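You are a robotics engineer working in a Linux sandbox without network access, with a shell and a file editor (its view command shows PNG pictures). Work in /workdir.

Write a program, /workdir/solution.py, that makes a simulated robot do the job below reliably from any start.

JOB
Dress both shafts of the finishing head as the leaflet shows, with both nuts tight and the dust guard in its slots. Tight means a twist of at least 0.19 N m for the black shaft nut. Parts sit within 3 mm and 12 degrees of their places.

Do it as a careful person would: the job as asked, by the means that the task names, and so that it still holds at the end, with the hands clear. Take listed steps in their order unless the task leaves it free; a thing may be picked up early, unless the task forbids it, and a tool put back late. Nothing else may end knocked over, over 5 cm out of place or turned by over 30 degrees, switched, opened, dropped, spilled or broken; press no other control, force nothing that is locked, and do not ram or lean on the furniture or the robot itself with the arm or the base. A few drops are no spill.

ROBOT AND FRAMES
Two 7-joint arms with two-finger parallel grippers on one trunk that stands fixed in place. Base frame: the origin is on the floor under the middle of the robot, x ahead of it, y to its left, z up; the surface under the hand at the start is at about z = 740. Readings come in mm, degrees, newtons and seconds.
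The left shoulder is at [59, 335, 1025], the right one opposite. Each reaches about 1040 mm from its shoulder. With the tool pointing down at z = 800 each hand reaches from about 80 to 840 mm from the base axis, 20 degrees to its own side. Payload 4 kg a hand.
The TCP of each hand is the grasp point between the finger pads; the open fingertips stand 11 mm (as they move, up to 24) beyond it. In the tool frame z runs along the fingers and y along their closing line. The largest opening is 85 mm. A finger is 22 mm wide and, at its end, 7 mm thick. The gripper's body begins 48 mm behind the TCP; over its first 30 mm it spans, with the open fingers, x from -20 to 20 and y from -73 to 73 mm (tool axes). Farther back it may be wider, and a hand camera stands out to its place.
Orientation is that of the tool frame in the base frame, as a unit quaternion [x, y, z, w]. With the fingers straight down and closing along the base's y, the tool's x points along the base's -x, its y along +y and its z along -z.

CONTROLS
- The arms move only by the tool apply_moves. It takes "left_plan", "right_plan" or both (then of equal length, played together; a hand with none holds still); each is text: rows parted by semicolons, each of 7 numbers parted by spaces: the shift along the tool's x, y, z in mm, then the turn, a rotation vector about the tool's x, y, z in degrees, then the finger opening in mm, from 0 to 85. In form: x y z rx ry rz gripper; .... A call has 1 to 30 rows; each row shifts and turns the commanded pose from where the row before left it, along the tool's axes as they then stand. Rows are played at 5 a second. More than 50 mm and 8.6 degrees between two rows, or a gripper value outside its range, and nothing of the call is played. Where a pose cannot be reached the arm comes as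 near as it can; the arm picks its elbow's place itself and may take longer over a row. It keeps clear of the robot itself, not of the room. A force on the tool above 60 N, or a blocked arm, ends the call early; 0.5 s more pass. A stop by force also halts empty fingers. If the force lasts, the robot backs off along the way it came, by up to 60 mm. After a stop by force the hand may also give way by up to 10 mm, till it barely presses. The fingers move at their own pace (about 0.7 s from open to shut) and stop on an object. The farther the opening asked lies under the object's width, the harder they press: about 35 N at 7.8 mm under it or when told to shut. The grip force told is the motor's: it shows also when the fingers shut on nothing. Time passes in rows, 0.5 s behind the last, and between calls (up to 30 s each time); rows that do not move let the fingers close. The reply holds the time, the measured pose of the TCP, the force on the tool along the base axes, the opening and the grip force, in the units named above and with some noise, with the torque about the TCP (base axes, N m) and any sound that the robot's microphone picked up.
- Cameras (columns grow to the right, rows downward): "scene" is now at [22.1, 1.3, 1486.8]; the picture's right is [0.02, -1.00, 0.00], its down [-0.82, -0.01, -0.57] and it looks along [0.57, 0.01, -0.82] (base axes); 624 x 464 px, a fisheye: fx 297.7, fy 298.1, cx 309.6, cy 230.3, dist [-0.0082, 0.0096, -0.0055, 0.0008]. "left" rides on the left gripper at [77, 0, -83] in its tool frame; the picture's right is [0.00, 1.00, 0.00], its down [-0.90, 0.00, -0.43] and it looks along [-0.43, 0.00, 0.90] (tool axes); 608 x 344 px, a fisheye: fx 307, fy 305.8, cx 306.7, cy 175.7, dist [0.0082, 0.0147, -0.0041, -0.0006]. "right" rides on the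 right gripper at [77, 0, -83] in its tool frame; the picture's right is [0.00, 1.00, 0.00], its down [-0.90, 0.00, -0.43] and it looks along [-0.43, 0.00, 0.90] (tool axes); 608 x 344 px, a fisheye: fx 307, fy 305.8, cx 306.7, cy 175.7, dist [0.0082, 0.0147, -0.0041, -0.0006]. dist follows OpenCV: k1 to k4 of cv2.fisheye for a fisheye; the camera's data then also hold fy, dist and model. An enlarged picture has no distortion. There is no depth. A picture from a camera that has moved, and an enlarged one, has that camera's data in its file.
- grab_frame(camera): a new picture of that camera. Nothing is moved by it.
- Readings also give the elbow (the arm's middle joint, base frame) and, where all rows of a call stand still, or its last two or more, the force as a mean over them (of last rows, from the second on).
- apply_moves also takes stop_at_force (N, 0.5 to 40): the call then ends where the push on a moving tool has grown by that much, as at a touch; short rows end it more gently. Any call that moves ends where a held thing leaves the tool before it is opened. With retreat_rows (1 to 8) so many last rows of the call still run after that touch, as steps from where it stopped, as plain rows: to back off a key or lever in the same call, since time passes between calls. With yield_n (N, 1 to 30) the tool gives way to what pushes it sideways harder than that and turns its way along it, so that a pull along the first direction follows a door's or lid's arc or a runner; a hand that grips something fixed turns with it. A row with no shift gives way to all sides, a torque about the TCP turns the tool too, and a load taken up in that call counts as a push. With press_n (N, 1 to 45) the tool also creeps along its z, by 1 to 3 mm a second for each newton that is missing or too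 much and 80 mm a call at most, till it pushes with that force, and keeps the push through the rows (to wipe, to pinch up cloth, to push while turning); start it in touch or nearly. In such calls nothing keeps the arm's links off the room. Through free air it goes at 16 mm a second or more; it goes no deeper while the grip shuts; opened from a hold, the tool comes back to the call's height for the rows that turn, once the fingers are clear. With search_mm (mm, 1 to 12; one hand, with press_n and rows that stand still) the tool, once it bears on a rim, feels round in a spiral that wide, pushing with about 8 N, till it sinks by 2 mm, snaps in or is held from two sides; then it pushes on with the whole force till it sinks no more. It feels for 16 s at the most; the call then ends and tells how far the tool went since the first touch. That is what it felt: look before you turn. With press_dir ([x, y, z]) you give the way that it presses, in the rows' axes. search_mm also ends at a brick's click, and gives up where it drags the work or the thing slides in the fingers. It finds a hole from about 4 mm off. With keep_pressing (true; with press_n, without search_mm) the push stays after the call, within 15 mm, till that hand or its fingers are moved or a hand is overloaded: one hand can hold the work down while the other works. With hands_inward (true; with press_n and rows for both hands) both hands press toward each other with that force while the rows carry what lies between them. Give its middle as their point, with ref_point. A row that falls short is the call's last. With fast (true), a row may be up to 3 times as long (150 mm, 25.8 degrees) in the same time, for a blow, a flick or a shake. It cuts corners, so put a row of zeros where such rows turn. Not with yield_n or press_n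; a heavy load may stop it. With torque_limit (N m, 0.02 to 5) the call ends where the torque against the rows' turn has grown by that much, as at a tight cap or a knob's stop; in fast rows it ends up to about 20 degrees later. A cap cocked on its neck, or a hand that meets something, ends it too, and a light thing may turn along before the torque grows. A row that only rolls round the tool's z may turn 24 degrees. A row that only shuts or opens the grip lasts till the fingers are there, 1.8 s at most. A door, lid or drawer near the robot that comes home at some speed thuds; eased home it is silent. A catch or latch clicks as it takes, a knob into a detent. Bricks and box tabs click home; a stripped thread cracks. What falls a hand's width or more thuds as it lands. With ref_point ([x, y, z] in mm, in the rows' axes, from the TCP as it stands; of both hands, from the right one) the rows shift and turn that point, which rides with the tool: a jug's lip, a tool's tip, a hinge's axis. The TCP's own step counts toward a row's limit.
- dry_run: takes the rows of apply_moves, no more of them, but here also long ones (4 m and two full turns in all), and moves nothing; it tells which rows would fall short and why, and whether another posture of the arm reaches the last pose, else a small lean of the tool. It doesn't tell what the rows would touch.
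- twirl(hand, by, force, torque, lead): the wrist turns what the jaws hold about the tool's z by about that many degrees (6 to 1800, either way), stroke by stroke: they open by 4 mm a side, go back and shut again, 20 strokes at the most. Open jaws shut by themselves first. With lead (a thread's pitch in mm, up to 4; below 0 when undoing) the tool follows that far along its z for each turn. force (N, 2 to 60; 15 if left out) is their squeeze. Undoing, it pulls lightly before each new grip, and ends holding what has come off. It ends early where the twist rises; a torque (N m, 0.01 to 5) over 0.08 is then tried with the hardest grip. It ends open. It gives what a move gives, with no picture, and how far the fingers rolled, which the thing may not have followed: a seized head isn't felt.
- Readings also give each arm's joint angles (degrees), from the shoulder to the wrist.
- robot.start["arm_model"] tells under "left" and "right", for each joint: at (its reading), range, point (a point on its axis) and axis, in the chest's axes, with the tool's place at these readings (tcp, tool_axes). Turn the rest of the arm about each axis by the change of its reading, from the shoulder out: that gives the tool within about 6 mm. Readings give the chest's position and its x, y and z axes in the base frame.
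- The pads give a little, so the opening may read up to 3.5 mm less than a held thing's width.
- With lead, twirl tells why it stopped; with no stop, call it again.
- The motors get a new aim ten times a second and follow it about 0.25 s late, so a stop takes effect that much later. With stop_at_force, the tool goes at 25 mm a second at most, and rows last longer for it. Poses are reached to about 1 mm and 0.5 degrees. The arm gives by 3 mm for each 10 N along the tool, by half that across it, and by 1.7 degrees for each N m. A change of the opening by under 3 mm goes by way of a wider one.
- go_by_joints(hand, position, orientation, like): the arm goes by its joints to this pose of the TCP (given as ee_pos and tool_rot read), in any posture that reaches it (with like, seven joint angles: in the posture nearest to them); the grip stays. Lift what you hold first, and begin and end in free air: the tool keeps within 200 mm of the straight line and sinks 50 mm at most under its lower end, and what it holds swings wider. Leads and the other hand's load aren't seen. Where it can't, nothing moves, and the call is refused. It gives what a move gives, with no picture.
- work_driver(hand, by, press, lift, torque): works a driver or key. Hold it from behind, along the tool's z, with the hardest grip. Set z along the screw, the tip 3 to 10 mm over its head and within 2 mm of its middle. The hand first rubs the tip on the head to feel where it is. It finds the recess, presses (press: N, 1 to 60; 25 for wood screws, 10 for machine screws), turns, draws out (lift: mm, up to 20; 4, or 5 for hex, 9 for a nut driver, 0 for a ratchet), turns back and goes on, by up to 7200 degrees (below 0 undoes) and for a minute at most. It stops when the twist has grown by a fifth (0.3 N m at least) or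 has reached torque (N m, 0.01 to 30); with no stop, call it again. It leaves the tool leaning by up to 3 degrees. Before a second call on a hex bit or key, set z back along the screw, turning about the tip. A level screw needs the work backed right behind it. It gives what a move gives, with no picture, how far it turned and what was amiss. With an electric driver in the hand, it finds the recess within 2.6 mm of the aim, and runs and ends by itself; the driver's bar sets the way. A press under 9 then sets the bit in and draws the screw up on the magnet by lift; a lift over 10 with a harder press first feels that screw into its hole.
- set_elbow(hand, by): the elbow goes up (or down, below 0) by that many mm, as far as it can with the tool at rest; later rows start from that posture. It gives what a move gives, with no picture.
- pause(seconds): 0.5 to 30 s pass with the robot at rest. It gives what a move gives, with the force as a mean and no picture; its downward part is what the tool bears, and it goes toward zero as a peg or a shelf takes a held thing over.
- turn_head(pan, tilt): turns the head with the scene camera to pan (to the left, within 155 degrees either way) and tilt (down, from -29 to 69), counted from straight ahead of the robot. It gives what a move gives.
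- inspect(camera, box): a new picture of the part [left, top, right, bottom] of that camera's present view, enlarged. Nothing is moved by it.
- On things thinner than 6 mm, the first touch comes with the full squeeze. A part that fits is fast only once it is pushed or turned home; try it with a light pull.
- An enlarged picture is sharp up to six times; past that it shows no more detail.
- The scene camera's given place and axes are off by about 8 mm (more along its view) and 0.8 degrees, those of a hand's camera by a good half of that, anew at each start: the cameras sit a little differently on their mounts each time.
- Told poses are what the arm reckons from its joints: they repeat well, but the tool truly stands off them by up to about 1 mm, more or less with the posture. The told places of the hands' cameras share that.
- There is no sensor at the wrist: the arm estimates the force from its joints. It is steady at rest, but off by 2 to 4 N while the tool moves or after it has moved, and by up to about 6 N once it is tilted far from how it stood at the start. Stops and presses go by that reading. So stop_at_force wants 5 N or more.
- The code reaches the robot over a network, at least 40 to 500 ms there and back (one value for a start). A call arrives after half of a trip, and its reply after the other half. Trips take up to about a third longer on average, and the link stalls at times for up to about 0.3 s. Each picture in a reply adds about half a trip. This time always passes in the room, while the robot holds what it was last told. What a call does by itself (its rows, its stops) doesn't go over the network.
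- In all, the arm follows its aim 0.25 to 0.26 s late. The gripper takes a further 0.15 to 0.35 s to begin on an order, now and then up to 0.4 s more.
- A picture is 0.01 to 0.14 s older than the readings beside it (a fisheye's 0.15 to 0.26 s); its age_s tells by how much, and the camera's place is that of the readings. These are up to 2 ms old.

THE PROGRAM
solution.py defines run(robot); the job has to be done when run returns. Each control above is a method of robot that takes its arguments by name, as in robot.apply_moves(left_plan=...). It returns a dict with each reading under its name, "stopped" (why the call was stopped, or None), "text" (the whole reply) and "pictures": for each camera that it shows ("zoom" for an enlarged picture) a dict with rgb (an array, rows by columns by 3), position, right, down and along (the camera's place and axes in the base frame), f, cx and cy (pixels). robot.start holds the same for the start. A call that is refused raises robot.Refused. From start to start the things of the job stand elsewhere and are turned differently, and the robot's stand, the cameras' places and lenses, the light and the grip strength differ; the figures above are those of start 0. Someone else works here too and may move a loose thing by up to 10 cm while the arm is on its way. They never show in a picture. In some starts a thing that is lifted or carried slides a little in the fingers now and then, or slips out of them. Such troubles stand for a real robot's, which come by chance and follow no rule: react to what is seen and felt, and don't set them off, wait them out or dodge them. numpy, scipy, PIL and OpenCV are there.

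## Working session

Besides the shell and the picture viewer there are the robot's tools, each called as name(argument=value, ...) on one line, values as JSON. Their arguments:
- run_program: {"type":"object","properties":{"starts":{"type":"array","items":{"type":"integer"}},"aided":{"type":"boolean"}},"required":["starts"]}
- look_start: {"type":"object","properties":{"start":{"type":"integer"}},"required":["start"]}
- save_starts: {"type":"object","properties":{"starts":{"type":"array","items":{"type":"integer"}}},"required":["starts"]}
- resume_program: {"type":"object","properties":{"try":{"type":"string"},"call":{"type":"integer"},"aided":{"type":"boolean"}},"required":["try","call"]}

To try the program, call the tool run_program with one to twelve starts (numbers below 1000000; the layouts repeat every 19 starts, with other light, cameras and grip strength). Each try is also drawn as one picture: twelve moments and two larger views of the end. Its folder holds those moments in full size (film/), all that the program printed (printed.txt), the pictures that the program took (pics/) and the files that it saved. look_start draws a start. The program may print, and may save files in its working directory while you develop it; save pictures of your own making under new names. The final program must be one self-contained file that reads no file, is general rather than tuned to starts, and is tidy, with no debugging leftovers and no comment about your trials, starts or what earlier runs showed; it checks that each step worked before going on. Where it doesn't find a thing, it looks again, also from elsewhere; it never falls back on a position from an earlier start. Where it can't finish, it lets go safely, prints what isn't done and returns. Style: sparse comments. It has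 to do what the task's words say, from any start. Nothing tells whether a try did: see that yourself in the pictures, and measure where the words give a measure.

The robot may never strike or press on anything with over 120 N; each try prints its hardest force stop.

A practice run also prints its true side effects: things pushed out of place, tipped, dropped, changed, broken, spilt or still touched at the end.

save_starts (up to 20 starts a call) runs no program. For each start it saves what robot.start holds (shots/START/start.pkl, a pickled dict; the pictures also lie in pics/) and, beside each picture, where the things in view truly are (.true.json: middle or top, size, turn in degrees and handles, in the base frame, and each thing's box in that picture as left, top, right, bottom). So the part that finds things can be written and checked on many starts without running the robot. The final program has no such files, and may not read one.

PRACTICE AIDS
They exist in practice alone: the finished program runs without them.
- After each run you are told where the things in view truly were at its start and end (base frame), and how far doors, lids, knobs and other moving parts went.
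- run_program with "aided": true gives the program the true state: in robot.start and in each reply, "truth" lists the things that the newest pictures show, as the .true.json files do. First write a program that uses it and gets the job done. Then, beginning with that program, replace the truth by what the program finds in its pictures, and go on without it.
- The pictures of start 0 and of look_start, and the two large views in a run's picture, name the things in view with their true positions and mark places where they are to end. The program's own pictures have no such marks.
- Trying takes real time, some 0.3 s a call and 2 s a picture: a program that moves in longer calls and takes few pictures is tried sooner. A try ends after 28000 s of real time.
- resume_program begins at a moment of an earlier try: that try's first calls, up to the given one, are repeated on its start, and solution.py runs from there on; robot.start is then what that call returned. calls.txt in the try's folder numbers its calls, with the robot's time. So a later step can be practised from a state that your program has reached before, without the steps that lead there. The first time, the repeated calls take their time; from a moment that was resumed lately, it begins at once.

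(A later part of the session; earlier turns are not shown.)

```bash
cd /workdir && cat src/c_fit.py src/e_bench.py
```

```text
# ---------------------------------------------------------------- fitting shapes to pictures

FLAT_SLACK = (4, 4, 0.3, 0.1, 0.1, 20)


def told_pose(picture):
    axes = np.column_stack([picture['right'], picture['down'], picture['along']])
    return Pose(picture['position'], Rotation.from_matrix(axes).as_matrix())


class View:
    """A picture with its camera's told pose and that pose's error, mount; hidden lists what is in the way."""

    def __init__(self, picture, told, mount, hidden=()):
        self.picture, self.rgb, self.f = picture, picture['rgb'], picture['f']
        self.told, self.mount = told, mount
        self.tone = cv2.GaussianBlur(np.log(self.rgb.astype(np.float32) + 30), (0, 0), 0.9)
        self.open = np.zeros(self.rgb.shape[:2], np.uint8)
        self.open[3:-3, 3:-3] = 1
        self.maps = {}
        for points in hidden:
            self.paint(self.open, points)

    def paint(self, mask, points):
        """Clear the hull of these points in a mask."""
        pixels = np.clip(self.project(points), -9000, 9000)
        cv2.fillConvexPoly(mask, cv2.convexHull(np.round(pixels).astype(np.int32)), 0)

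    @property
    def camera(self):
        return self.told @ self.mount

    def project(self, points):
        return project(self.picture, self.camera.into(points))

    def shows(self, pixels):
        at = np.clip(np.round(pixels).astype(int), 0, np.array(self.open.shape[::-1]) - 1)
        return self.open[at[..., 1], at[..., 0]] > 0

    def scale(self, point):
        return self.f / self.camera.into(point)[2]

    def sample(self, image, pixels):
        at = pixels.astype(np.float32)
        return cv2.remap(image, at[..., 0], at[..., 1], cv2.INTER_LINEAR, borderMode=cv2.BORDER_REPLICATE)

    def trace(self, outline, pose):
        """The samples of an outline that are in sight: points, pixels, normals, unevenness."""
        edges = outline(pose.into(self.camera.p))
        points = pose.out(edges[:, :3])
        pixels = self.project(points)
        along = unit(self.project(points + 0.01 * edges[:, 3:6] @ pose.axes.T) - pixels)
        keep = self.shows(pixels)
        return points[keep], pixels[keep], np.c_[along[:, 1], -along[:, 0]][keep], edges[keep, 6]

    def nearest_edges(self, pixels, normals, spread):
        """Offset along each normal to the likeliest edge, and that edge's strength (0 to 1)."""
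        steps = np.arange(-np.ceil(2 * spread.max()) - 2, np.ceil(2 * spread.max()) + 2.1, 0.5)
        line = pixels[:, None] + steps[None, :, None] * normals[:, None]
        aside = 1.5 * normals[:, None, ::-1] * [1, -1]
        tone = sum(self.sample(self.tone, line + k * aside) for k in (-1, 0, 1)) / 3
        slope = np.linalg.norm(tone[:, 2:] - tone[:, :-2], axis=2)
        before, here, after = slope[:, :-2], slope[:, 1:-1], slope[:, 2:]
        strength = np.where((here > before) & (here >= after), here ** 2 / (here ** 2 + 0.05 ** 2), 0)
        steps = steps[2:-2]
        best = np.arange(len(pixels)), (strength * np.exp(-0.5 * (steps / spread[:, None]) ** 2)).argmax(1)
        bend = np.minimum(before[best] - 2 * here[best] + after[best], -1e-9)
        return steps[best[1]] + np.clip(0.25 * (before[best] - after[best]) / bend, -0.5, 0.5), strength[best]

    def responses(self, shrink):
        """Edge strength across eight directions in a shrunken picture."""
        if shrink in self.maps:
            return self.maps[shrink]
        small = cv2.resize(self.tone, None, fx=shrink, fy=shrink, interpolation=cv2.INTER_AREA)
        small = cv2.GaussianBlur(small, (0, 0), 0.6)
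        gx, gy = cv2.Sobel(small, -1, 1, 0) / 8, cv2.Sobel(small, -1, 0, 1) / 8
        slopes = [np.linalg.norm(gx * np.cos(a) + gy * np.sin(a), axis=2) for a in np.arange(8) * np.pi / 8]
        maps = [np.maximum(slopes[k] - 1.3 * slopes[k - 4], 0) for k in range(8)]
        self.maps[shrink] = [cv2.GaussianBlur(m / (m + 0.05), (0, 0), 0.8).astype(np.float32) for m in maps]
        return self.maps[shrink]


def project(picture, local):
    x, y, z = np.moveaxis(local, -1, 0)
    if 'dist' not in picture:
        gain = 1 / np.maximum(z, 1e-3)
    else:
        r = np.maximum(np.hypot(x, y), 1e-9)
        t = np.arctan2(r, z)
        gain = t * np.polyval([*picture['dist'][::-1], 1], t * t) / r
    return np.stack([picture['cx'] + picture['f'] * x * gain,
                     picture['cy'] + picture.get('fy', picture['f']) * y * gain], -1)


def match(view, outline, poses, radius, density):
    """Slide each pose's outline up to radius mm across the picture; the best fit first."""
    shrink = 1 / max(1, round(2 * view.scale(poses[0].p) / density) / 2)
    reach = int(radius * view.scale(poses[0].p) * shrink) + 1
    maps = [np.pad(m, reach) for m in view.responses(shrink)]
    found = []
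    for pose in poses:
        points, pixels, normals, _ = view.trace(outline, pose)
        if len(pixels) < 20:
            continue
        bins = np.round(np.arctan2(normals[:, 1], normals[:, 0]) * 8 / np.pi).astype(int) % 8
        total = np.zeros((2 * reach + 1,) * 2, np.float32)
        for (u, v), k in zip(np.round((pixels + 0.5) * shrink - 0.5).astype(int), bins):
            patch = maps[k][v:v + 2 * reach + 1, u:u + 2 * reach + 1]
            if patch.shape == total.shape:
                total += patch
        v, u = np.unravel_index(total.argmax(), total.shape)
        middle, camera = points.mean(0), view.camera
        ray = middle - camera.p + camera.axes[:, :2] @ [u - reach, v - reach] / shrink / view.scale(middle)
        moved = camera.p + ray * (middle[2] - camera.p[2]) / ray[2] - middle
        found.append((total[v, u] / len(pixels), pose.shifted(moved)))
    return [pose for _, pose in sorted(found, key=lambda item: -item[0])]


def refine(views, outline, pose, spreads, slack=(5, 5, 5, 20, 20, 20), mount_slack=None):
    """Pull a pose (and the camera's mount) onto the pictures' edges, searching spreads mm far.

    slack is how far the pose may stray, in mm and degrees along the base axes."""
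    size = 6 if mount_slack is None else 12
    prior = 1 / np.r_[slack, () if mount_slack is None else mount_slack] ** 2
    moved = np.zeros(size)
    for spread in spreads:
        rows, offsets, widths, strengths = [], [], [], []
        for view in views:
            points, pixels, normals, rough = view.trace(outline, pose)
            if len(points) == 0:
                continue
            camera = view.camera
            local, scale = camera.into(points), view.scale(points.mean(0))
            width = np.maximum(np.hypot(spread, rough) * scale, 1.0)
            offset, strength = view.nearest_edges(pixels, normals, width)
            pull = np.c_[normals, -(normals * local[:, :2]).sum(1) / local[:, 2]] * view.f / local[:, 2:]
            world = pull @ camera.axes.T
            rows.append(np.c_[world, np.radians(np.cross(points - pose.p, world)),
                              -pull, -np.radians(np.cross(local, pull))][:, :size])
            offsets.append(offset), widths.append(width), strengths.append(strength)
        if not rows:
            break
        rows, offsets, widths, strengths = map(np.concatenate, (rows, offsets, widths, strengths))
        step = np.zeros(size)
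        for _ in range(4):
            miss = (offsets - rows @ step) / widths
            weight = strengths / widths ** 2 / (1 + 2 * miss ** 2) ** 2
            step = np.linalg.solve((rows.T * weight) @ rows + np.diag(prior),
                                   (rows.T * weight) @ offsets - prior * moved)
        moved += step
        pose = Pose(pose.p + step[:3], rot(step[3:6]) @ pose.axes)
        if mount_slack is not None:
            mount = views[0].mount @ Pose(step[6:9], rot(step[9:]))
            for view in views:
                view.mount = mount
    return pose


def support(view, outline, pose, spread=0.25):
    """The share of an outline that the picture bears out."""
    points, pixels, normals, rough = view.trace(outline, pose)
    if len(points) < 20:
        return 0.0
    width = np.maximum(np.hypot(spread, rough) * view.scale(points.mean(0)), 1.0)
    offset, strength = view.nearest_edges(pixels, normals, width)
    return float(np.mean(strength * np.exp(-0.5 * (offset / width) ** 2)))


def converge(first, last, count):
    return np.geomspace(first, last, count)


def settle(views, kind, pose, slack=(5, 5, 5, 20, 20, 20), square=True):
    """Refine a part's pose, with the turn of its square hole if asked; returns (support, pose)."""
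    pose = refine(views, kind.round_outline, pose, converge(1.5, 0.4, 6), slack)
    outline = kind.outline if square else kind.round_outline
    if square and not kind.bore:
        face = kind.square[40:] if pose.into(views[-1].camera.p)[2] > 0 else kind.square[:40]
        turns = [pose @ Pose(axes=rot([0, 0, a])) for a in range(-45, 45, 2)]
        pose = max(turns, key=lambda turned: support(views[-1], lambda eye: face, turned, 0.35))
    pose = refine(views, outline, pose, converge(0.5, 0.25, 4), slack)
    return np.mean([support(view, outline, pose) for view in views]), pose


def cone(tilts):
    """Directions at these angles from the vertical, about 15 degrees apart."""
    return [rot([0, 0, a]) @ rot([0, tilt, 0]) @ UP for tilt in tilts
            for a in np.linspace(0, 360, max(1, round(22 * np.sin(np.radians(tilt)))), endpoint=False)]


def floor_height(points):
    """The height of what lies under these points, leaving its very edge aside."""
    height = np.full(points.shape[:-1], float(TABLE_Z))
    for low, high in (BOARD, PLATE, HOUSING):
        height[(abs(points - np.add(low, high) / 2) < np.subtract(high, low) / 2 - 3)[..., :2].all(-1)] = high[2]
    return height


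def lay(view, kind, pose):
    """Move a part along its line of sight till it rests on the bench."""
    ray = pose.out(kind.middle) - view.camera.p
    shifts = (np.arange(70, TABLE_Z, -1.0) - pose.out(kind.middle)[2])[:, None] * ray / ray[2]
    points = pose.out(kind.hull) + shifts[:, None]
    return pose.shifted(shifts[((points[..., 2] - floor_height(points)).min(1) < 0.5).argmax()])


def triangulate(views, kind, pose):
    """Move a part along the last view's line of sight to where the first view shows it."""
    other = match(views[0], kind.round_outline, [pose], 8, 1.5)
    if not other:
        return pose
    near, far = views[-1].camera.p, views[0].camera.p
    rays = np.c_[pose.out(kind.middle) - near, far - other[0].out(kind.middle)]
    return pose.shifted((np.linalg.lstsq(rays, far - near, rcond=None)[0][0] - 1) * rays[:, 0])


def locate(views, kind, middle, radius, axes):
    """Find a part within radius of middle, its axis near one of axes; returns (support, pose)."""
    guesses = [Pose(middle, tipping(axis)) @ Pose(-kind.middle) for axis in axes]
    guesses = [lay(views[-1], kind, guess) for guess in guesses]
    poses = [lay(views[-1], kind, pose) for pose in match(views[-1], kind.round_outline, guesses, radius, 1.2)[:5]]
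    if len(views) > 1 and len(axes) > 1:
        poses += [triangulate(views, kind, pose) for pose in poses[:3]]
    slack = (4, 4, 3, 20, 20, 20) if len(axes) > 1 else FLAT_SLACK
    fits = [settle(views, kind, pose, slack, square=False) for pose in poses]
    fit, pose = max(fits, key=lambda fit: fit[0], default=(0.0, None))
    return fit, lay(views[0], kind, pose) if pose and len(views) == 1 else pose


# ---------------------------------------------------------------- what is on the bench

# Colours beside the board's wood: log red/green, log blue/green, their tolerance, range of log brightness.
PALETTE = [
    ('wood', 0, 0, 0.06, -0.7, 0.25), ('table', -0.26, 0.22, 0.035, -0.4, 0.2), ('teal', -0.62, 0.32, 0.1, -0.8, 0),
    ('steel', -0.16, 0.26, 0.035, -0.1, 0.7), ('cream', -0.11, 0.14, 0.035, 0, 0.5),
    ('dark', -0.14, 0.27, 0.05, -1.3, -0.5), ('dark', -0.07, 0.12, 0.05, -1.7, -1.2),
    ('brass', 0.06, -0.56, 0.08, -0.6, 0.35), ('brass', -0.1, -0.3, 0.08, 0.5, 0.9),
    ('orange', 0.36, -0.38, 0.1, -0.5, 0.15), ('red', 0.7, 0.1, 0.12, -1.2, -0.5),
    ('blue', -0.62, 0.7, 0.11, -0.8, -0.2), ('green', -0.68, -0.18, 0.11, -0.6, 0.05),
]
# How a part may lie (flat, leaning, on edge, upside down), with its handicap on a ledge and on the level.
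ATTITUDES = [([UP], 0.03, 0), (cone([14, 28, 42, 56]), 0, 0.2), (cone([75, 90]), 0.05, 0.1),
             (cone([180, 165, 150]), 0.08, 0.08)]


def shades(view):
    """Log red/green, log blue/green and log brightness of each pixel."""
    level = np.log(cv2.GaussianBlur(view.rgb.astype(np.float32), (0, 0), 1) + 12)
    return np.dstack([level[..., 0] - level[..., 1], level[..., 2] - level[..., 1], level[..., 1]])


def wood_shade(view, shade):
    pixels = view.project(grid(np.arange(-150, 135, 5), np.arange(-350, 350, 5), [0]))
    seen = view.sample(shade, pixels[None])[0][view.shows(pixels)]
    wood = seen[(abs(seen[:, 0] - 0.15) < 0.13) & (abs(seen[:, 1] + 0.25) < 0.14)]
    return np.median(wood, 0) if len(wood) > 60 else np.array([0.15, -0.25, 4.95])


def colour_misfits(view):
    """For each colour of the palette, how far off it each pixel is; strong colours may be stronger still."""
    shade = shades(view)
    red, blue, light = np.moveaxis(shade - wood_shade(view, shade), -1, 0)
    misfits = {}
    for name, r, b, width, low, high in PALETTE:
        strength = np.hypot(r, b)
        gain = np.clip((red * r + blue * b) / strength ** 2, 1, 1.7) if strength > 0.5 else 1
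        misfit = (np.hypot(red - gain * r, blue - gain * b) / (gain * width)) ** 2
        misfit += ((light - np.clip(light, low, high)) / 0.12) ** 2
        misfits[name] = np.minimum(misfits.get(name, np.inf), misfit)
    return misfits


def colour_mask(view, kind):
    """Where a picture could be showing this kind of part."""
    return colour_misfits(view)[kind.colour] < 25


def colour_share(view, mask, kind, pose):
    """How much of a part's outer face shows its colour."""
    levels = kind.levels[kind.radii == kind.radius]
    level = levels[-1] - 1 if pose.into(view.camera.p)[2] > kind.height / 2 else levels[0] + 1
    radius = (kind.radius + kind.bore) / 2 if kind.bore else kind.radius - 6
    pixels = view.project(pose.out(circle(radius, level, 30)[:, :3]))
    return view.sample(mask.astype(np.float32), pixels[None])[0].mean()


def overhang(point):
    return box_distance(point[:2], TABLE[0][:2], TABLE[1][:2])


def on_ledge(kind, pose):
    return np.ptp(floor_height(pose.out(kind.middle) + circle(kind.radius + 6, 0, 24)[:, :3])) > 0


def grounded(kind, pose):
    """A part's pose, raised if the fit has it sunk into the bench."""
    points = pose.out(kind.hull)
    gap = (points[:, 2] - floor_height(points)).min()
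    return pose.shifted(-gap * UP) if -3 < gap < 1.5 else pose


def identify(views, mask, kind, middle, radius, enough):
    """The best (credit, pose) for a part near middle; mask holds its colour in the last view."""
    best = 0.0, None
    for axes, *handicaps in ATTITUDES[:3 if kind.reversible else 4]:
        fit, pose = locate(views, kind, middle, radius, axes)
        if pose is None or overhang(pose.out(kind.middle)) > 0 or colour_share(views[-1], mask, kind, pose) < 0.4:
            continue
        credit = fit - handicaps[not on_ledge(kind, pose)]
        best = max(best, (credit, pose), key=lambda item: item[0])
        if best[0] > enough and (len(axes) > 1 or not on_ledge(kind, best[1])):
            break
    return best


@dataclass(eq=False)
class Part:
    kind: Kind
    pose: Pose
    credit: float = 0.0             # how well it was last seen
    failed: list = field(default_factory=list)      # grips that came to nothing
    dropped: bool = False

    @property
    def middle(self):
        return self.pose.out(self.kind.middle)

    @property
    def on_edge(self):
        return abs(self.pose.z[2]) < 0.35


class Bench:
    """Where things are, in the finishing head's frame."""

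    def __init__(self):
        self.parts = []
        self.stacks = {side: [] for side in SIDES}
        self.guard = None
        self.leaflet = None

    def seat(self, side):
        return COLLAR_Z + sum(part.kind.height for part in self.stacks[side])

    def fitted(self):
        return [part for stack in self.stacks.values() for part in stack]

    def loose(self, kind):
        return [part for part in self.parts if part.kind is kind]

    def wanted(self, kind):
        return KIT.count(kind) - sum(part.kind is kind for part in self.fitted())

    def shaft_hulls(self):
        """Hulls of the shafts and of what is on them."""
        hulls = []
        for side, sign in SIDES.items():
            hulls.append(circle(21, COLLAR_Z, 12, y=sign * SHAFT_Y)[:, :3])
            hulls.append(grid([-7, 7], sign * SHAFT_Y + np.array([-7, 7]), [COLLAR_Z, SQUARE_TOP[side] + STUD]))
        return hulls + [part.pose.out(1.04 * part.kind.hull) for part in self.fitted()]

    def survey(self, view):
        """Note the loose parts that a picture shows, and return them."""
        misfits, free, seen = colour_misfits(view), view.open.copy(), []
        least = np.minimum(np.min(list(misfits.values()), axis=0), 9)
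        floor, beyond = np.ones((2, *free.shape), np.uint8)
        view.paint(floor, grid([TABLE[0][0], 400], [-700, TABLE[1][1]], [TABLE_Z]))
        view.paint(beyond, grid([TABLE[0][0], 400], [-700, TABLE[1][1]], [TABLE_Z, 20]))
        misfits['dark'][floor > 0], free[beyond > 0] = np.inf, 0
        for hull in [corners(TRAY), self.leaflet.out(corners(LEAFLET_STAND)), self.guard.pose.out(GUARD.hull),
                     *self.shaft_hulls()]:
            view.paint(free, hull)
        for part in self.parts:
            pixels = view.project(part.pose.out(part.kind.hull))
            if view.shows(pixels).all() and view.sample(free, pixels[None]).all():
                part.credit *= 0.3
        xs, ys = np.arange(-230, 340, 2.0), np.arange(-600, 420, 2.0)
        plane = grid(xs, ys, [5])
        pixels = view.project(plane).reshape(len(ys), len(xs), 2)
        inside = view.shows(pixels)
        for kind in sorted(set(KIT), key=lambda kind: (-kind.radius, kind.name)):
            mask = misfits[kind.colour] <= least
            size = int(kind.radius) // 2 * 2 + 1
            disc = cv2.getStructuringElement(cv2.MORPH_ELLIPSE, (size, size)).astype(np.float32)
            flat = view.sample((mask & (free > 0)).astype(np.float32), pixels) * inside
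            fill = cv2.filter2D(flat, -1, disc / disc.sum(), borderType=cv2.BORDER_CONSTANT)
            for _ in range(self.wanted(kind) and self.wanted(kind) + 5):
                if fill.max() < 0.3:
                    break
                middle = plane[fill.argmax()]
                fill[np.linalg.norm(plane - middle, axis=1).reshape(fill.shape) < 1.6 * kind.radius] = 0
                if view.shows(view.project(middle + circle(0.8 * kind.radius, 0, 12)[:, :3])).mean() < 0.8:
                    continue
                credit, pose = identify([view], misfits[kind.colour] < least + 4, kind, middle,
                                        0.4 * kind.radius + 4, 0.58)
                if credit > 0.4:
                    view.paint(free, pose.out(1.06 * kind.hull))
                    seen.append(self.note(kind, pose, credit))
        for kind in set(KIT):
            for surplus in sorted(self.loose(kind), key=lambda part: -part.credit)[self.wanted(kind):]:
                self.parts.remove(surplus)
        return [part for part in seen if part in self.parts]

    def note(self, kind, pose, credit):
        near = [part for part in self.loose(kind) if np.linalg.norm(part.middle - pose.out(kind.middle)) < 28]
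        part = near[0] if near else Part(kind, pose)
        if credit >= part.credit:
            part.pose, part.credit = pose, credit
        if not near:
            self.parts.append(part)
        return part

    def obstacles(self, skip):
        """Each obstacle's bounding corners and distance function, with a margin for what is unsure."""
        boxes = [(Pose(), TABLE, 0), (Pose(), (np.add(BOARD[0], -1.5), np.add(BOARD[1], (1.5, 1.5, 0))), 0),
                 (Pose(), PLATE, 2), (Pose(), HOUSING, 2), (Pose(), TRAY, 3),
                 (Pose(), ((-60, -1200, -14), (600, TRAY[0][1], 160)), 0),
                 (Pose(), ((SLOT_X - 7, -SLOT_Y - 12, 0), (SLOT_X + 7, SLOT_Y + 12, SLOT_Z)), 1),
                 (self.leaflet, LEAFLET_STAND, 8)]
        boxes += [(Pose([0, sign * SHAFT_Y, 0]), ((-6, -6, 0), (6, 6, SQUARE_TOP[side] + STUD)), 2)
                  for side, sign in SIDES.items()]
        found = [(pose.out(corners(box)), lambda points, pose=pose, box=box, margin=margin:
                  box_distance(pose.into(points), *box) - margin) for pose, box, margin in boxes]
        found += [(part.pose.out(part.kind.hull), lambda points, part=part, margin=margin:
                   part.kind.distance(part.pose.into(points)) - margin)
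                  for parts, margin in ((self.parts, 2), ([self.guard], 5), (self.fitted(), 0))
                  for part in parts if part is not skip]
        return found

    def clearance(self, poses, points, skip=None, cap=12):
        """For each tool pose, the room left round these points (rows of x, y, z, radius), cap at most."""
        placed = np.array([pose.out(points[:, :3]) for pose in poses])
        room = np.full(placed.shape[:2], float(cap))
        radii = np.broadcast_to(points[:, 3], room.shape)
        reach = (radii + cap + 8)[..., None]
        low, high = placed - reach, placed + reach
        lowest, highest = low.min((0, 1)), high.max((0, 1))
        for hull, distance in self.obstacles(skip):
            if (highest > hull.min(0)).all() and (lowest < hull.max(0)).all():
                near = ((high > hull.min(0)) & (low < hull.max(0))).all(-1)
                room[near] = np.minimum(room[near], distance(placed[near]) - radii[near])
        return room.min(1)


def find_head(view):
    """The middle of the largest teal patch at bench height, in the base frame."""
    xs, ys = np.arange(250, 950, 4.0), np.arange(-600, 600, 4.0)
    plane = grid(xs, ys, [BENCH_Z + 20])
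    red, blue, _ = np.moveaxis(view.sample(shades(view), view.project(plane).reshape(len(ys), len(xs), 2)), -1, 0)
    teal = (red < -0.28) & (abs(blue - 0.08) < 0.17)
    fill = cv2.blur(teal.astype(np.float32), (29, 61)) - cv2.blur(teal.astype(np.float32), (59, 91))
    return plane[fill.argmax()] - [8, 0, 20] if fill.max() > 0.25 else None


def find_leaflet(view):
    lean = rot([0, LEAFLET_LEAN, 0])
    guesses = [Pose([230, 90, TABLE_Z], rot([0, 0, turn]) @ lean) for turn in range(-21, 22, 3)]
    poses = [refine([view], leaflet_outline, pose, converge(8, 1, 10), (30, 30, 1, 0.3, 0.3, 5))
             for pose in match(view, leaflet_outline, guesses, 160, 0.2)[:4]]
    best = max(poses, key=lambda pose: support(view, leaflet_outline, pose), default=None)
    return best if best and support(view, leaflet_outline, best) > 0.5 else None


def fit_head(views, seed):
    """The head's pose and the number of views that bear it out; the views get their camera's true mount."""
    for view in views:
        view.mount = Pose()
    guesses = match(seed, head_outline, [spin(turn) for turn in (-2, 0, 2)], 40, 1.0)
    if not guesses:
        return None, 0
    spreads = (6, 6, 5, 5, 4, 4, 3, 3, 2, 2, 1.5, 1, 0.7, 0.5, 0.4, 0.3)
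    head = refine(views, head_outline, guesses[0], spreads, (20, 20, 10, 0.01, 0.01, 5), (8, 8, 8, 0.6, 0.6, 0.6))
    return head, sum(support(view, head_outline, head) > 0.6 for view in views)


def find_guard(view, guess, slack):
    """The guard's pose near a guess, or None; slack is as for refine."""
    top = Pose(GUARD.height * UP)
    guesses = [guess.shifted([0, y, z]) @ top @ Pose(axes=rot([turn, 0, 0])) @ top.inv()
               for y, z, turn in grid([0, -5, 5], range(-30, 11, 3), range(-12, 13, 2))
               if (abs(np.array([y, z, turn])) <= slack[1:4]).all()]
    guesses.sort(key=lambda pose: -support(view, GUARD.outline, pose, 1.5))
    poses = [refine([view], GUARD.outline, pose, converge(2, 0.3, 10), slack) for pose in [guess, *guesses[:8]]]
    best = max(poses, key=lambda pose: support(view, GUARD.outline, pose) - pose.gap(guess)[0] / 200)
    return best if support(view, GUARD.outline, best) > 0.5 else None


def find_held(view, kind, expected):
    """(support, pose) of a part in the fingers; where it is not as expected, it may have slid or turned."""
    guesses = match(view, kind.round_outline, [expected], 8, 2.0)
    slack = (4, 4, 0.05, 0.05, 0.05, 1) if kind is NUT else (4, 4, 1.5, 2, 2, 20)
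    fit, pose = settle([view], kind, guesses[0], slack) if guesses else (0, None)
    if fit > 0.6:
        return fit, pose
    middle = expected @ Pose(kind.middle)
    guesses = [middle.shifted(-sunk * UP) @ Pose(axes=tipping(axis)) @ Pose(-kind.middle)
               for axis in cone([0, 12, 24, 36]) for sunk in (0, 6)]
    fits = [settle([view], kind, guess) for guess in match(view, kind.round_outline, guesses, 14, 1.5)[:4]]
    return max([(fit + 0.08, pose), *fits], key=lambda item: item[0])


def find_on_shaft(view, kind, seat, top):
    """(support, pose) of the part of this kind that sits on a shaft between seat and top."""
    mask = colour_mask(view, kind)
    view.paint(view.open, seat.out(grid([-6.5, 6.5], [-6.5, 6.5], [kind.height, top - seat.p[2]])))
    guesses = [seat.shifted(z * UP) for z in np.arange(0, top - seat.p[2], 1.5)]
    guesses.sort(key=lambda pose: -support(view, kind.round_outline, pose, 1.0))
    fits = [settle([view], kind, pose, (0.4, 0.4, 2, 2, 2, 1), square=False) for pose in [seat, *guesses[:3]]]
    return max((fit for fit in fits if colour_share(view, mask, kind, fit[1]) > 0.4),
               key=lambda item: item[0], default=(0.0, None))
```

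```bash
cd /workdir && cat src/d_arm.py src/g_job.py
```

```text
# ---------------------------------------------------------------- the robot

WRIST = np.array([0, 0, -310])
TRAVEL_Z, HOP_Z = 260, 320


class Trouble(Exception):
    """A step did not work out."""


class Link:
    """The robot and its newest readings."""

    def __init__(self, robot):
        self.robot, self.readings = robot, dict(robot.start)

    def __call__(self, control, **arguments):
        try:
            reply = getattr(self.robot, control)(**arguments)
        except self.robot.Refused as refusal:
            raise Trouble(f'{control} was refused: {refusal}') from refusal
        if 'left_ee_pos' in reply:
            self.readings = reply
        return reply


class Chain:
    """An arm's kinematics in the base frame; it takes the least joint motion, as the robot does."""

    def __init__(self, start, side):
        model = start['arm_model'][side]
        chest = Pose(start['chest position'], np.array(start['chest axes']).T)
        self.zero, self.limits = np.array(model['at']), np.array(model['range'])
        self.points, self.axes = chest.out(model['point']), unit(np.array(model['axis']) @ chest.axes.T)
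        self.tool = chest @ Pose(model['tcp'], Rotation.from_matrix(np.array(model['tool_axes']).T).as_matrix())
        self.shoulder = self.points[1]

    def forward(self, joints):
        """The tool's pose and the Jacobian (m and radians)."""
        turn, shift, points, axes = np.eye(3), np.zeros(3), [], []
        for point, axis, angle in zip(self.points, self.axes, joints - self.zero):
            points.append(turn @ point + shift), axes.append(turn @ axis)
            turn = turn @ rot(axis * angle)
            shift = points[-1] - turn @ point
        tool = Pose(shift, turn) @ self.tool
        return tool, np.c_[np.cross(axes, tool.p - points) / 1000, axes].T

    def step(self, joints, target, freedom=1.0):
        for _ in range(8):
            tool, jacobian = self.forward(joints)
            error = np.r_[(target.p - tool.p) / 1000, cv2.Rodrigues(target.axes @ tool.axes.T)[0][:, 0]]
            if abs(error).max() < 1e-3:
                return joints
            jacobian = freedom * jacobian
            change = jacobian.T @ np.linalg.solve(jacobian @ jacobian.T + 1e-5 * np.eye(6), error)
            change = np.degrees(freedom * change)
            joints = joints + change * min(1, 15 / abs(change).max())
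        return None

    def slack(self, joints):
        """Degrees left to the nearest joint end, to a straight elbow or to an elbow swung far aside."""
        ends = np.minimum(joints - self.limits[:, 0], self.limits[:, 1] - joints).min()
        return min(ends, joints[3] - 10, 65 - abs(joints[2]))

    def follow(self, joints, poses):
        """The joints after passing through poses, or None where the arm cannot."""
        floor = min(4, self.slack(joints) - 1)
        for pose in poses:
            joints = self.step(joints, pose)
            if joints is None or self.slack(joints) < floor:
                return None
        return joints

    def lead(self, joints, posture, floor):
        """Tool poses above floor that bring the arm near a posture."""
        poses = []
        while joints is not None and len(poses) < 80:
            jacobian = self.forward(joints)[1]
            change = np.linalg.pinv(jacobian, 1e-3) @ jacobian @ (posture - joints)
            poses.append(lifted(self.forward(joints + change * 4 / max(4, *abs(change)))[0], floor))
            before, joints = joints, self.step(joints, poses[-1])
            if joints is not None and abs(joints - before).max() < 1.5:
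                break
        return poses

    def postures(self, target, like):
        """Joints for a pose with the elbow up and the wrist bent either way; the least twisted and nearest first."""
        swing, found = self.axes[0, 2] * bearing(target.out(WRIST) - self.shoulder), []
        for bend in (50, -35):
            joints = np.array([swing, 25, 0, 100, 0, bend, 0])
            for pose in between(self.forward(joints)[0], [target], 60, 12):
                if joints is not None:
                    joints = self.step(joints, pose, np.array([1, 1, 0.3, 1, 1, 1, 1]))
            if joints is not None and self.slack(wrap(joints)) > 4:
                found.append(wrap(joints))
        return sorted(found, key=lambda joints: np.linalg.norm(joints[2::2]) + np.linalg.norm(joints - like) / 3)


def between(start, waypoints, shift, turn):
    """Poses along straight legs, at most shift mm and turn degrees apart."""
    poses = []
    for end in waypoints:
        far, wide = start.gap(end)
        count = int(np.ceil(max(far / shift, wide / turn, 1e-6)))
        poses += [start.toward(end, (k + 1) / count) for k in range(count)]
        start = end
    return poses


def plan_text(start, poses, opening):
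    rows = []
    for pose in poses:
        step = start.inv() @ pose
        rows.append(' '.join(f'{value:.3f}' for value in (*step.p, *rotvec(step.axes), opening)))
        start = pose
    return ';'.join(rows)


class Eye:
    """A camera; frame is where it finds the finishing head in the base frame."""

    def __init__(self, link, name):
        self.link, self.name = link, name
        self.frame, self.mount = Pose(), Pose()
        self.wide = link.robot.start['pictures'][name]

    def view(self, picture):
        return View(picture, self.frame.inv() @ told_pose(picture), self.mount)

    def camera(self):
        return self.frame.inv() @ told_pose(self.wide) @ self.mount

    def glance(self):
        self.wide = self.link('grab_frame', camera=self.name)['pictures'][self.name]
        return self.view(self.wide)

    def look(self, points):
        """An enlarged picture that holds these points."""
        pixels = project(self.wide, self.camera().into(points))
        size = np.array(self.wide['rgb'].shape[1::-1])
        low = np.clip(pixels.min(0), 0, size - 40)
        high = np.clip(pixels.max(0), low + 40, size)
        reply = self.link('inspect', camera=self.name, box=[int(v) for v in (*low, *high)])
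        return self.view(reply['pictures']['zoom'])

    def look_at(self, point, radius):
        return self.look(point + radius * np.vstack([self.camera().axes.T[:2], -self.camera().axes.T[:2]]))


READING_NOISE = np.diag([0.4, 0.4, 0.4, 0.15, 0.15, 0.15]) ** 2


class Arm(Eye):
    """An arm with its hand camera. Its poses are in the finishing head's frame."""

    def __init__(self, link, side):
        super().__init__(link, side)
        self.sign, self.chain = SIDES[side], Chain(link.robot.start, side)
        self.lens = self.measured.inv() @ told_pose(self.wide)
        self.opening, self.parked = 85.0, False
        self.load = None
        self.setbacks = 0           # how often it found no way in the present step
        self.anchor()

    def reading(self, name):
        return self.link.readings[f'{self.name}_{name}']

    @property
    def measured(self):
        return Pose(self.reading('ee_pos'), Rotation.from_quat(self.reading('tool_rot')).as_matrix())

    @property
    def pose(self):
        return self.frame.inv() @ self.measured

    @property
    def aim(self):
        return self.frame.inv() @ self.commanded

    @property
    def level(self):
        """The height of the load's underside."""
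        return (self.pose @ self.load.held).p[2]

    @property
    def joints(self):
        return np.array(self.reading('joint angles'))

    @property
    def shoulder(self):
        return self.frame.into(self.chain.shoulder)

    def view(self, picture):
        tool = self.frame.inv() @ Pose(self.measured.p, told_pose(picture).axes @ self.lens.axes.T)
        fingers = [tool.out(finger_corners(self.reading('width'), sign)) for sign in (1, -1)]
        return View(picture, tool @ self.lens, self.mount, fingers)

    def camera(self):
        return self.pose @ self.lens @ self.mount

    def strain(self, pose):
        """How awkward a tool pose is for this arm; infinite where it is out of reach."""
        wrist = pose.out(WRIST) - self.shoulder
        span, out = np.linalg.norm(wrist), np.hypot(*wrist[:2])
        if not 275 < span < 729 or out < 150 or pose.z[2] > 0.05:
            return np.inf
        twist = wrap(bearing(pose.axes[:, 1]) + 90 - bearing(wrist))
        across = max(0, -self.sign * bearing(wrist) - 35)
        return max(0, span - 660) / 40 + max(0, 340 - out) / 70 + (twist / 100) ** 2 + across / 25 + self.setbacks

    def shape(self):
        """The hand and its load as rows of point and radius."""
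        return np.vstack([hand_points(self.opening), *([self.load.points()] if self.load else [])])

    def follow(self, joints, start, waypoints):
        return self.chain.follow(joints, [self.frame @ pose for pose in between(start, waypoints, 60, 12)])

    def anchor(self):
        self.commanded, self.doubt = self.measured, READING_NOISE

    def rest(self):
        """Let the arm settle in free air and weigh its reading against the reckoned command."""
        self.link('pause', seconds=0.5)
        old, seen = self.commanded, self.measured
        far, wide = old.gap(seen)
        if far > 4 or wide > 1.5:
            return self.anchor()
        gain = self.doubt @ np.linalg.inv(self.doubt + READING_NOISE)
        step = gain @ np.r_[seen.p - old.p, rotvec(seen.axes @ old.axes.T)]
        self.commanded = Pose(old.p + step[:3], rot(step[3:]) @ old.axes)
        self.doubt = self.doubt - gain @ self.doubt + 0.1 * READING_NOISE

    def advance(self, commanded):
        lever = np.eye(6)
        lever[:3, 3:] = np.radians(np.cross(np.eye(3), commanded.p - self.commanded.p)).T
        self.commanded, self.doubt = commanded, lever @ self.doubt @ lever.T

    def play(self, poses, **options):
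        """Play rows through these poses; the reply of the last call."""
        poses, self.parked = [self.frame @ pose for pose in poses], False
        for rows in (poses[k:k + 30] for k in range(0, len(poses), 30)):
            plan = plan_text(self.commanded, rows, self.opening)
            reply = self.link('apply_moves', **{f'{self.name}_plan': plan}, **options)
            if "on the row's line" in (reply['stopped'] or ''):
                line = between(self.commanded, rows, 0.3, 1)
                self.advance(min(line, key=lambda pose: np.linalg.norm(pose.p - self.measured.p)))
            elif reply['stopped'] or 'out of reach' in reply['text'] or {'press_n', 'yield_n'} & set(options):
                self.anchor()
            else:
                self.advance(rows[-1])
            if reply['stopped']:
                break
        return reply

    def glide(self, *waypoints, speed=1.0):
        """Move along straight legs, easing in and out of each."""
        start, poses = self.aim, []
        for end in waypoints:
            far, wide = start.gap(end)
            length = max(far / 48, wide / 8.3) / speed
            count = int(np.ceil(length)) + (2 if length > 1 else 1 if length > 0.1 else 0) or 1
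            pace = np.minimum(np.minimum(np.arange(count) + 0.5, count - np.arange(count) - 0.5) / 2, 1)
            poses += [start.toward(end, share) for share in np.cumsum(pace) / pace.sum()]
            start = end
        return self.play(poses)

    def feel(self, target, force):
        """Go slowly to target; whether something stopped the hand on the way."""
        return bool(self.play(between(self.aim, [target], 5, 3), stop_at_force=force)['stopped'])

    def wiggle(self, force, width):
        """Press down and feel round for the way in."""
        down = (-UP @ self.aim.axes).round(4).tolist()
        return self.play([self.aim] * 2, press_n=force, press_dir=down, search_mm=width)

    def twirl(self, by, torque):
        """Turn what is between the fingers along its thread, with the wrist wound back first; why it stopped."""
        roll = self.chain.forward(self.joints)[1][3:, 6]
        wound = self.joints[6] * np.sign(roll @ self.measured.z) + np.sign(by) * 90
        self.glide(*[self.aim @ spin(-share * wound) for share in (0.5, 1)])
        reply = self.link('twirl', hand=self.name, by=by, torque=torque, lead=np.sign(by) * PITCH)
        self.anchor()
        return reply['stopped'] or ''

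    def reaches(self, waypoints):
        """Whether the robot itself says that it gets along these legs."""
        plan = plan_text(self.commanded, [self.frame @ pose for pose in waypoints], self.opening)
        return 'every row is in reach' in self.link('dry_run', **{f'{self.name}_plan': plan})['text']

    def grip(self, opening):
        self.opening = float(np.clip(opening, 0, 85))
        return self.play([self.aim])

    def holds(self, width):
        return abs(self.reading('width') + 1 - width) < min(5, 0.6 * width) and self.reading('grip_force') > 5

    def hop(self, pose, posture):
        """Go by the joints to a pose high in free air; whether the robot found a way."""
        target = self.frame @ pose
        try:
            reply = self.link('go_by_joints', hand=self.name, position=target.p.tolist(), like=posture.tolist(),
                              orientation=Rotation.from_matrix(target.axes).as_quat().tolist())
        except Trouble:
            return False
        self.parked = False
        self.anchor()
        if reply['stopped']:
            raise Trouble(f'the {self.name} arm was stopped: {reply["stopped"]}')
        return True

    def unwind(self, posture):
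        """Lead the arm by rows toward a posture, high in free air."""
        poses = self.chain.lead(self.joints, posture, BENCH_Z + HOP_Z + 20)
        self.play(between(self.aim, [self.frame.inv() @ pose for pose in poses], 45, 8.3))


# ---------------------------------------------------------------- moving and looking

# Views of the head for calibrating a hand camera: turn toward the arm's side, lean, place of the camera.
HEAD_VIEWS = [(25, 40, (-20, 30, 330)), (0, 20, (-90, 70, 350)), (-40, 40, (0, 0, 330)), (-75, 30, (-30, 40, 340)),
              (0, 55, (-70, 0, 330)), (50, 30, (0, -20, 340)), (-20, 45, (-40, 50, 340)), (-55, 20, (20, 0, 360)),
              (10, 10, (-40, 30, 370))]
SWEEP = [(170, -110), (170, 110), (110, -290), (110, 290), (-100, -290), (-100, 290), (-130, -100), (-130, 100),
         (0, -190), (0, 190), (260, -250), (0, -420)]


class Worker:
    """Both arms and the head, and what they know of the bench."""

    def __init__(self, robot):
        self.link = Link(robot)
        self.scene = Eye(self.link, 'scene')
        self.arms = [Arm(self.link, side) for side in SIDES]
        self.bench = Bench()
        self.planner = Planner(self.bench)

    def travel(self, arm, ways, skip=None):
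        """Bring the hand to the start of one of these ways, in a posture that serves for the rest of it."""
        for other in self.arms:
            if other is not arm:
                self.park(other)
        ways, shape = list(islice(ways, 12)), arm.shape()
        for _ in range(4):
            for way in ways if arm.load else ways[:3]:
                legs = self.planner.route(arm, way, shape, skip)
                if legs and arm.reaches(legs + way[1:]):
                    return self.arrive(arm, legs)
            descents = (descent for way in ways for descent in islice(self.planner.descents(arm, way, shape, skip), 2))
            refused = []
            for posture, legs in islice(descents, 4):
                self.rise(arm)
                if arm.hop(legs[0], posture):
                    return self.arrive(arm, legs[1:])
                refused.append(posture)
            if not refused:
                break
            arm.unwind(refused[0])
        arm.setbacks += 1.5
        raise Trouble(f'the {arm.name} arm finds no clear way')

    @staticmethod
    def arrive(arm, legs):
        reply = arm.glide(*legs, speed=0.7 if arm.load else 1)
        arm.rest()
        if reply['stopped'] or arm.pose.gap(legs[-1])[0] > 8:
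            raise Trouble(f'the {arm.name} arm did not arrive: {reply["stopped"]}')

    def rise(self, arm):
        for _ in range(4):
            if arm.aim.p[2] > HOP_Z - 5:
                return
            ways = filter(arm.reaches, self.planner.exits(arm, arm.aim, HOP_Z, arm.shape(), None))
            arm.glide(*next(ways, [lifted(arm.aim, HOP_Z)]), speed=0.7 if arm.load else 1)
        raise Trouble(f'the {arm.name} arm does not get up from the bench')

    def park(self, arm):
        spot = Pose([430, arm.sign * 720, BENCH_Z + HOP_Z + 10], attitude(arm.sign * 45, 25))
        pose, posture = arm.frame.inv() @ spot, arm.chain.postures(spot, np.zeros(7))[0]
        for _ in range(4):
            if arm.parked:
                return
            self.rise(arm)
            if not arm.hop(pose, posture):
                arm.unwind(posture)
            arm.parked = arm.aim.gap(pose)[0] < 150
        raise Trouble(f'the {arm.name} arm finds no way aside')

    def withdraw(self):
        for arm in self.arms:
            self.park(arm)
        return True

    def prepare(self):
        """Clear the view, find the head, the leaflet, the guard and the parts, and calibrate the hand cameras."""
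        for arm in self.arms:
            arm.glide(lifted(arm.aim, BENCH_Z + HOP_Z + 10))
            self.park(arm)
        self.find_station()
        for arm in self.arms:
            arm.frame = self.scene.frame
        for arm in self.arms:
            self.calibrate(arm)
        self.survey()

    def scene_views(self):
        return [self.scene.look(grid([-220, 230], [y - 190, y + 190], [TABLE_Z])) for y in (230, 0, -230)]

    def find_station(self):
        for pan, tilt in ((0, 55), (0, 48), (-15, 52), (15, 52), (0, 62)):
            self.link('turn_head', pan=pan, tilt=tilt)
            self.scene.frame = Pose()
            head = find_head(self.scene.glance())
            if head is None:
                continue
            self.link('turn_head', pan=bearing(head), tilt=bearing([np.hypot(*head[:2]) - 20, 733]))
            self.scene.frame = Pose(head)
            self.scene.glance()
            views = self.scene_views()
            found = match(views[1], station_outline, [spin(turn) for turn in (-3, 0, 3)], 60, 0.5)[0]
            found = refine(views, station_outline, found, converge(6, 0.4, 14), (30, 30, 20, 2, 2, 5))
            if np.mean([support(view, station_outline, found) for view in views]) < 0.5:
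                continue
            self.scene.frame = self.scene.frame @ found
            guard = find_guard(self.scene.look(CLIPS.out(1.5 * GUARD.hull)), CLIPS, (1, 10, 0.5, 0.5, 5, 1))
            self.bench.guard = Part(GUARD, guard)
            self.bench.leaflet = find_leaflet(self.scene.look(grid([170, 330], [-150, 400], [TABLE_Z, 300])))
            if guard and self.bench.leaflet:
                return
        raise Trouble('the finishing head, its guard or its leaflet is not to be seen')

    def calibrate(self, arm):
        """Fit the head's place and the camera's mount together to views from several sides."""
        views, out = [], bearing(-arm.shoulder)
        arm.frame = Pose(arm.frame.p, rot([0, 0, bearing(arm.frame.axes[:, 0])]))
        for turn, lean, place in HEAD_VIEWS:
            axes = attitude(out + arm.sign * turn, lean)
            try:
                self.travel(arm, [[Pose(np.multiply(place, [1, arm.sign, 1]) - axes @ arm.lens.p, axes)]])
            except Trouble:
                continue
            views.append(arm.look(np.vstack([grid([-25, 70], [-95, 95], [30]), grid([-12, 12], [-80, 80], [190])])))
            for seed in views if len(views) >= 5 else []:
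                head, good = fit_head(views, seed)
                if good >= 5 or good == 4 and len(views) > 6:
                    arm.frame, arm.mount = arm.frame @ head, seed.mount
                    return
        raise Trouble(f'the {arm.name} hand camera does not make out the finishing head')

    def survey(self):
        self.withdraw()
        self.scene.glance()
        for view in self.scene_views():
            self.bench.survey(view)

    def vantage(self, arm, target, radius, distance, slants, taken=(), skip=None):
        """Bring the hand's camera to where it sees target."""
        self.travel(arm, ([pose] for pose in self.planner.sights(arm, target, radius, distance, slants, taken, skip)))

    def nearest_arm(self, point):
        """The arm that reaches a point with the least strain."""
        def strain(arm, lean):
            out = bearing(point - arm.shoulder)
            poses = [Pose(point + 80 * UP, attitude(out + turn, lean)) for turn in range(-90, 91, 30)]
            return min(arm.setbacks + lean / 3, *map(arm.strain, poses))
        return min(self.arms, key=lambda arm: strain(arm, 35) + strain(arm, 15) / 3 + 0.3 * arm.parked)

    def search(self, kind):
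        """Look from the head, then with the hands from place to place, till a part of this kind is found."""
        def found():
            return any(part.credit > 0.4 for part in self.bench.loose(kind))

        self.survey()
        for x, y in SWEEP:
            if found():
                return
            spot = np.array([x, y, 0.0])
            arm = self.nearest_arm(spot)
            try:
                self.vantage(arm, spot, 50, 250, (0, 20))
            except Trouble:
                continue
            self.bench.survey(arm.look_at(spot, 150))
        if not found():
            raise Trouble(f'no {kind.name} is to be found')

    def examine(self, arm, part):
        """Look at a part and its neighbours, then at the part from a second side; the part as it now lies."""
        kind, arm.opening = part.kind, 85
        self.vantage(arm, part.middle, kind.radius, 230, (20, 35), skip=part)
        views = [arm.look_at(part.middle, 120)]
        seen = [other for other in self.bench.survey(views[0]) if other.kind is kind]
        if seen and part not in seen:
            part = min(seen, key=lambda other: np.linalg.norm(other.middle - part.middle))
        self.vantage(arm, part.middle, kind.radius, 150 + kind.radius, (0, 25), views, part)
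        views.append(arm.look_at(part.middle, kind.radius + 35))
        credit, pose = identify(views, colour_mask(views[1], kind), kind, part.middle, 22, 0.7)
        if credit < 0.4:
            if part in self.bench.parts:
                self.bench.parts.remove(part)
            raise Trouble(f'the {kind.name} is not where it was')
        flat = angle_between(pose.z, UP) < 1
        part.credit, pose = settle(views, kind, pose, FLAT_SLACK if flat else (4, 4, 4, 20, 20, 20))
        part.pose = grounded(kind, pose)
        if part not in self.bench.parts:
            self.bench.parts.append(part)
        return part
```

```bash
cd /workdir && ls runs/034_start*/v*_fall.pkl && cat dev/sv.py dev/lib.py dev/t40.py
```

```text
runs/034_start0/v034_fall.pkl
runs/034_start1/v038_fall.pkl
runs/034_start2/v034_fall.pkl
runs/034_start3/v034_fall.pkl
runs/034_start5/v037_fall.pkl
runs/034_start6/v034_fall.pkl
runs/034_start7/v034_fall.pkl
runs/034_start9/v040_fall.pkl
exec(open('/workdir/dev/lib.py').read())
fs=[f for a in sys.argv[1:] for f in sorted(glob.glob('/workdir/runs/'+a+'*.pkl'))]
showviews(fs,min(4,len(fs)),480 if len(fs)>2 else 608)
import glob,pickle,time,sys
from PIL import Image
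for _f in sorted(glob.glob('/workdir/src/[a-z]_*.py')): exec(compile(open(_f).read(),_f,'exec'))
np.set_printoptions(precision=2,suppress=True,linewidth=160)
def overlay(v,outline,pose,col=(255,0,255),im=None):
    im=v.rgb.copy() if im is None else im
    for u in v.trace(outline,pose)[1]: cv2.circle(im,tuple(np.round(u*8).astype(int)),9,col,-1,cv2.LINE_AA,3)
    return im
def sheet(ims,cols,size,out='/tmp/a.png'):
    ims=[cv2.resize(i,(size,int(size*i.shape[0]/i.shape[1])),interpolation=cv2.INTER_AREA) for i in ims]
    h=max(i.shape[0] for i in ims); c=np.zeros((h*((len(ims)+cols-1)//cols),cols*size,3),np.uint8)
    for k,i in enumerate(ims): c[k//cols*h:k//cols*h+i.shape[0],k%cols*size:(k%cols+1)*size]=i
    Image.fromarray(c).save(out)
def label(im,t):
    cv2.putText(im,t,(5,28),0,0.9,(0,0,0),4); cv2.putText(im,t,(5,28),0,0.9,(255,255,0),2); return im
def unpack(t):
    v=View(t[0],Pose(t[1],t[2]),Pose(t[3],t[4])); v.open=t[5]; return v
def dataset(s):
    D=pickle.load(open(sorted(glob.glob('/workdir/runs/*_start%d/survey.pkl'%s))[-1],'rb'))
    for k in('wide','leaf'): D[k]=unpack(D[k])
    for k in('scene','left','right','left_cal','right_cal'): D[k]=[unpack(t) for t in D[k]]
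    return D
KINDS={k.name:k for k in KIT}
def registered(s):
    D=dataset(s); h=Pose(*pickle.load(open('/workdir/dev/scene_reg.pkl','rb'))[s])
    for v in D['scene']+[D['leaf'],D['wide']]: v.told=h.inv()@v.told
    st=pickle.load(open('/workdir/shots/%d/start.pkl'%s,'rb'))
    D['parts']=[(KINDS[t['name']],np.array(t['centre'])-D['frame'],t.get('tilt',0),t) for t in D['truth'] if t['name'] in KINDS]
    return D
def getview(f):
    t,m=pickle.load(open(f,'rb')); return unpack(t),[Pose(*x) if isinstance(x,tuple) else KINDS.get(x,x) if isinstance(x,str) else x for x in m]
def showviews(files,cols=4,size=480):
    ims=[]
    for f in files:
        v,m=getview(f); im=v.rgb.copy(); im[v.open==0]=im[v.open==0]//2+np.array([0,0,60],np.uint8)
        if isinstance(m[0],Kind):
            if m[1]: overlay(v,m[0].outline,m[1],im=im)
        elif m[0]: overlay(v,GUARD.outline,m[0],im=im)
        ims.append(label(im,f.split('/')[-1][:-4]))
    sheet(ims,cols,size)
exec(open('/workdir/dev/lib.py').read())
ims=[]
for f in sorted(glob.glob('/workdir/runs/0[23]*/v*_guard.pkl')):
    v,(r,g)=getview(f)
    if g.p[0]>100 and g.p[2]<5: continue
    for b in SLOT_BLOCKS: v.paint(v.open,corners(b))
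    t=time.time()
    home=g.p[2]<12
    p=find_guard(v,g,(0.5,1,5,3,1,0.5) if home else (0.3,10,30,12,.2,.2))
    print(f.split('runs/')[1][:-10],'home' if home else 'held',r and (r.p-g.p).round(1),'->',p and (p.p-g.p).round(1),p and rotvec(p.axes@g.axes.T).round(1)[0],p and round(support(v,GUARD.outline,p),2),'%.1fs'%(time.time()-t), stands_at(p,SLOTS) if home else '')
```

```bash
cd /workdir && python3 dev/sv.py 034_start3/v034_fall 034_start6/v034_fall 034_start5/v037_fall 034_start9/v040_fall
```

```text
(no output)
```

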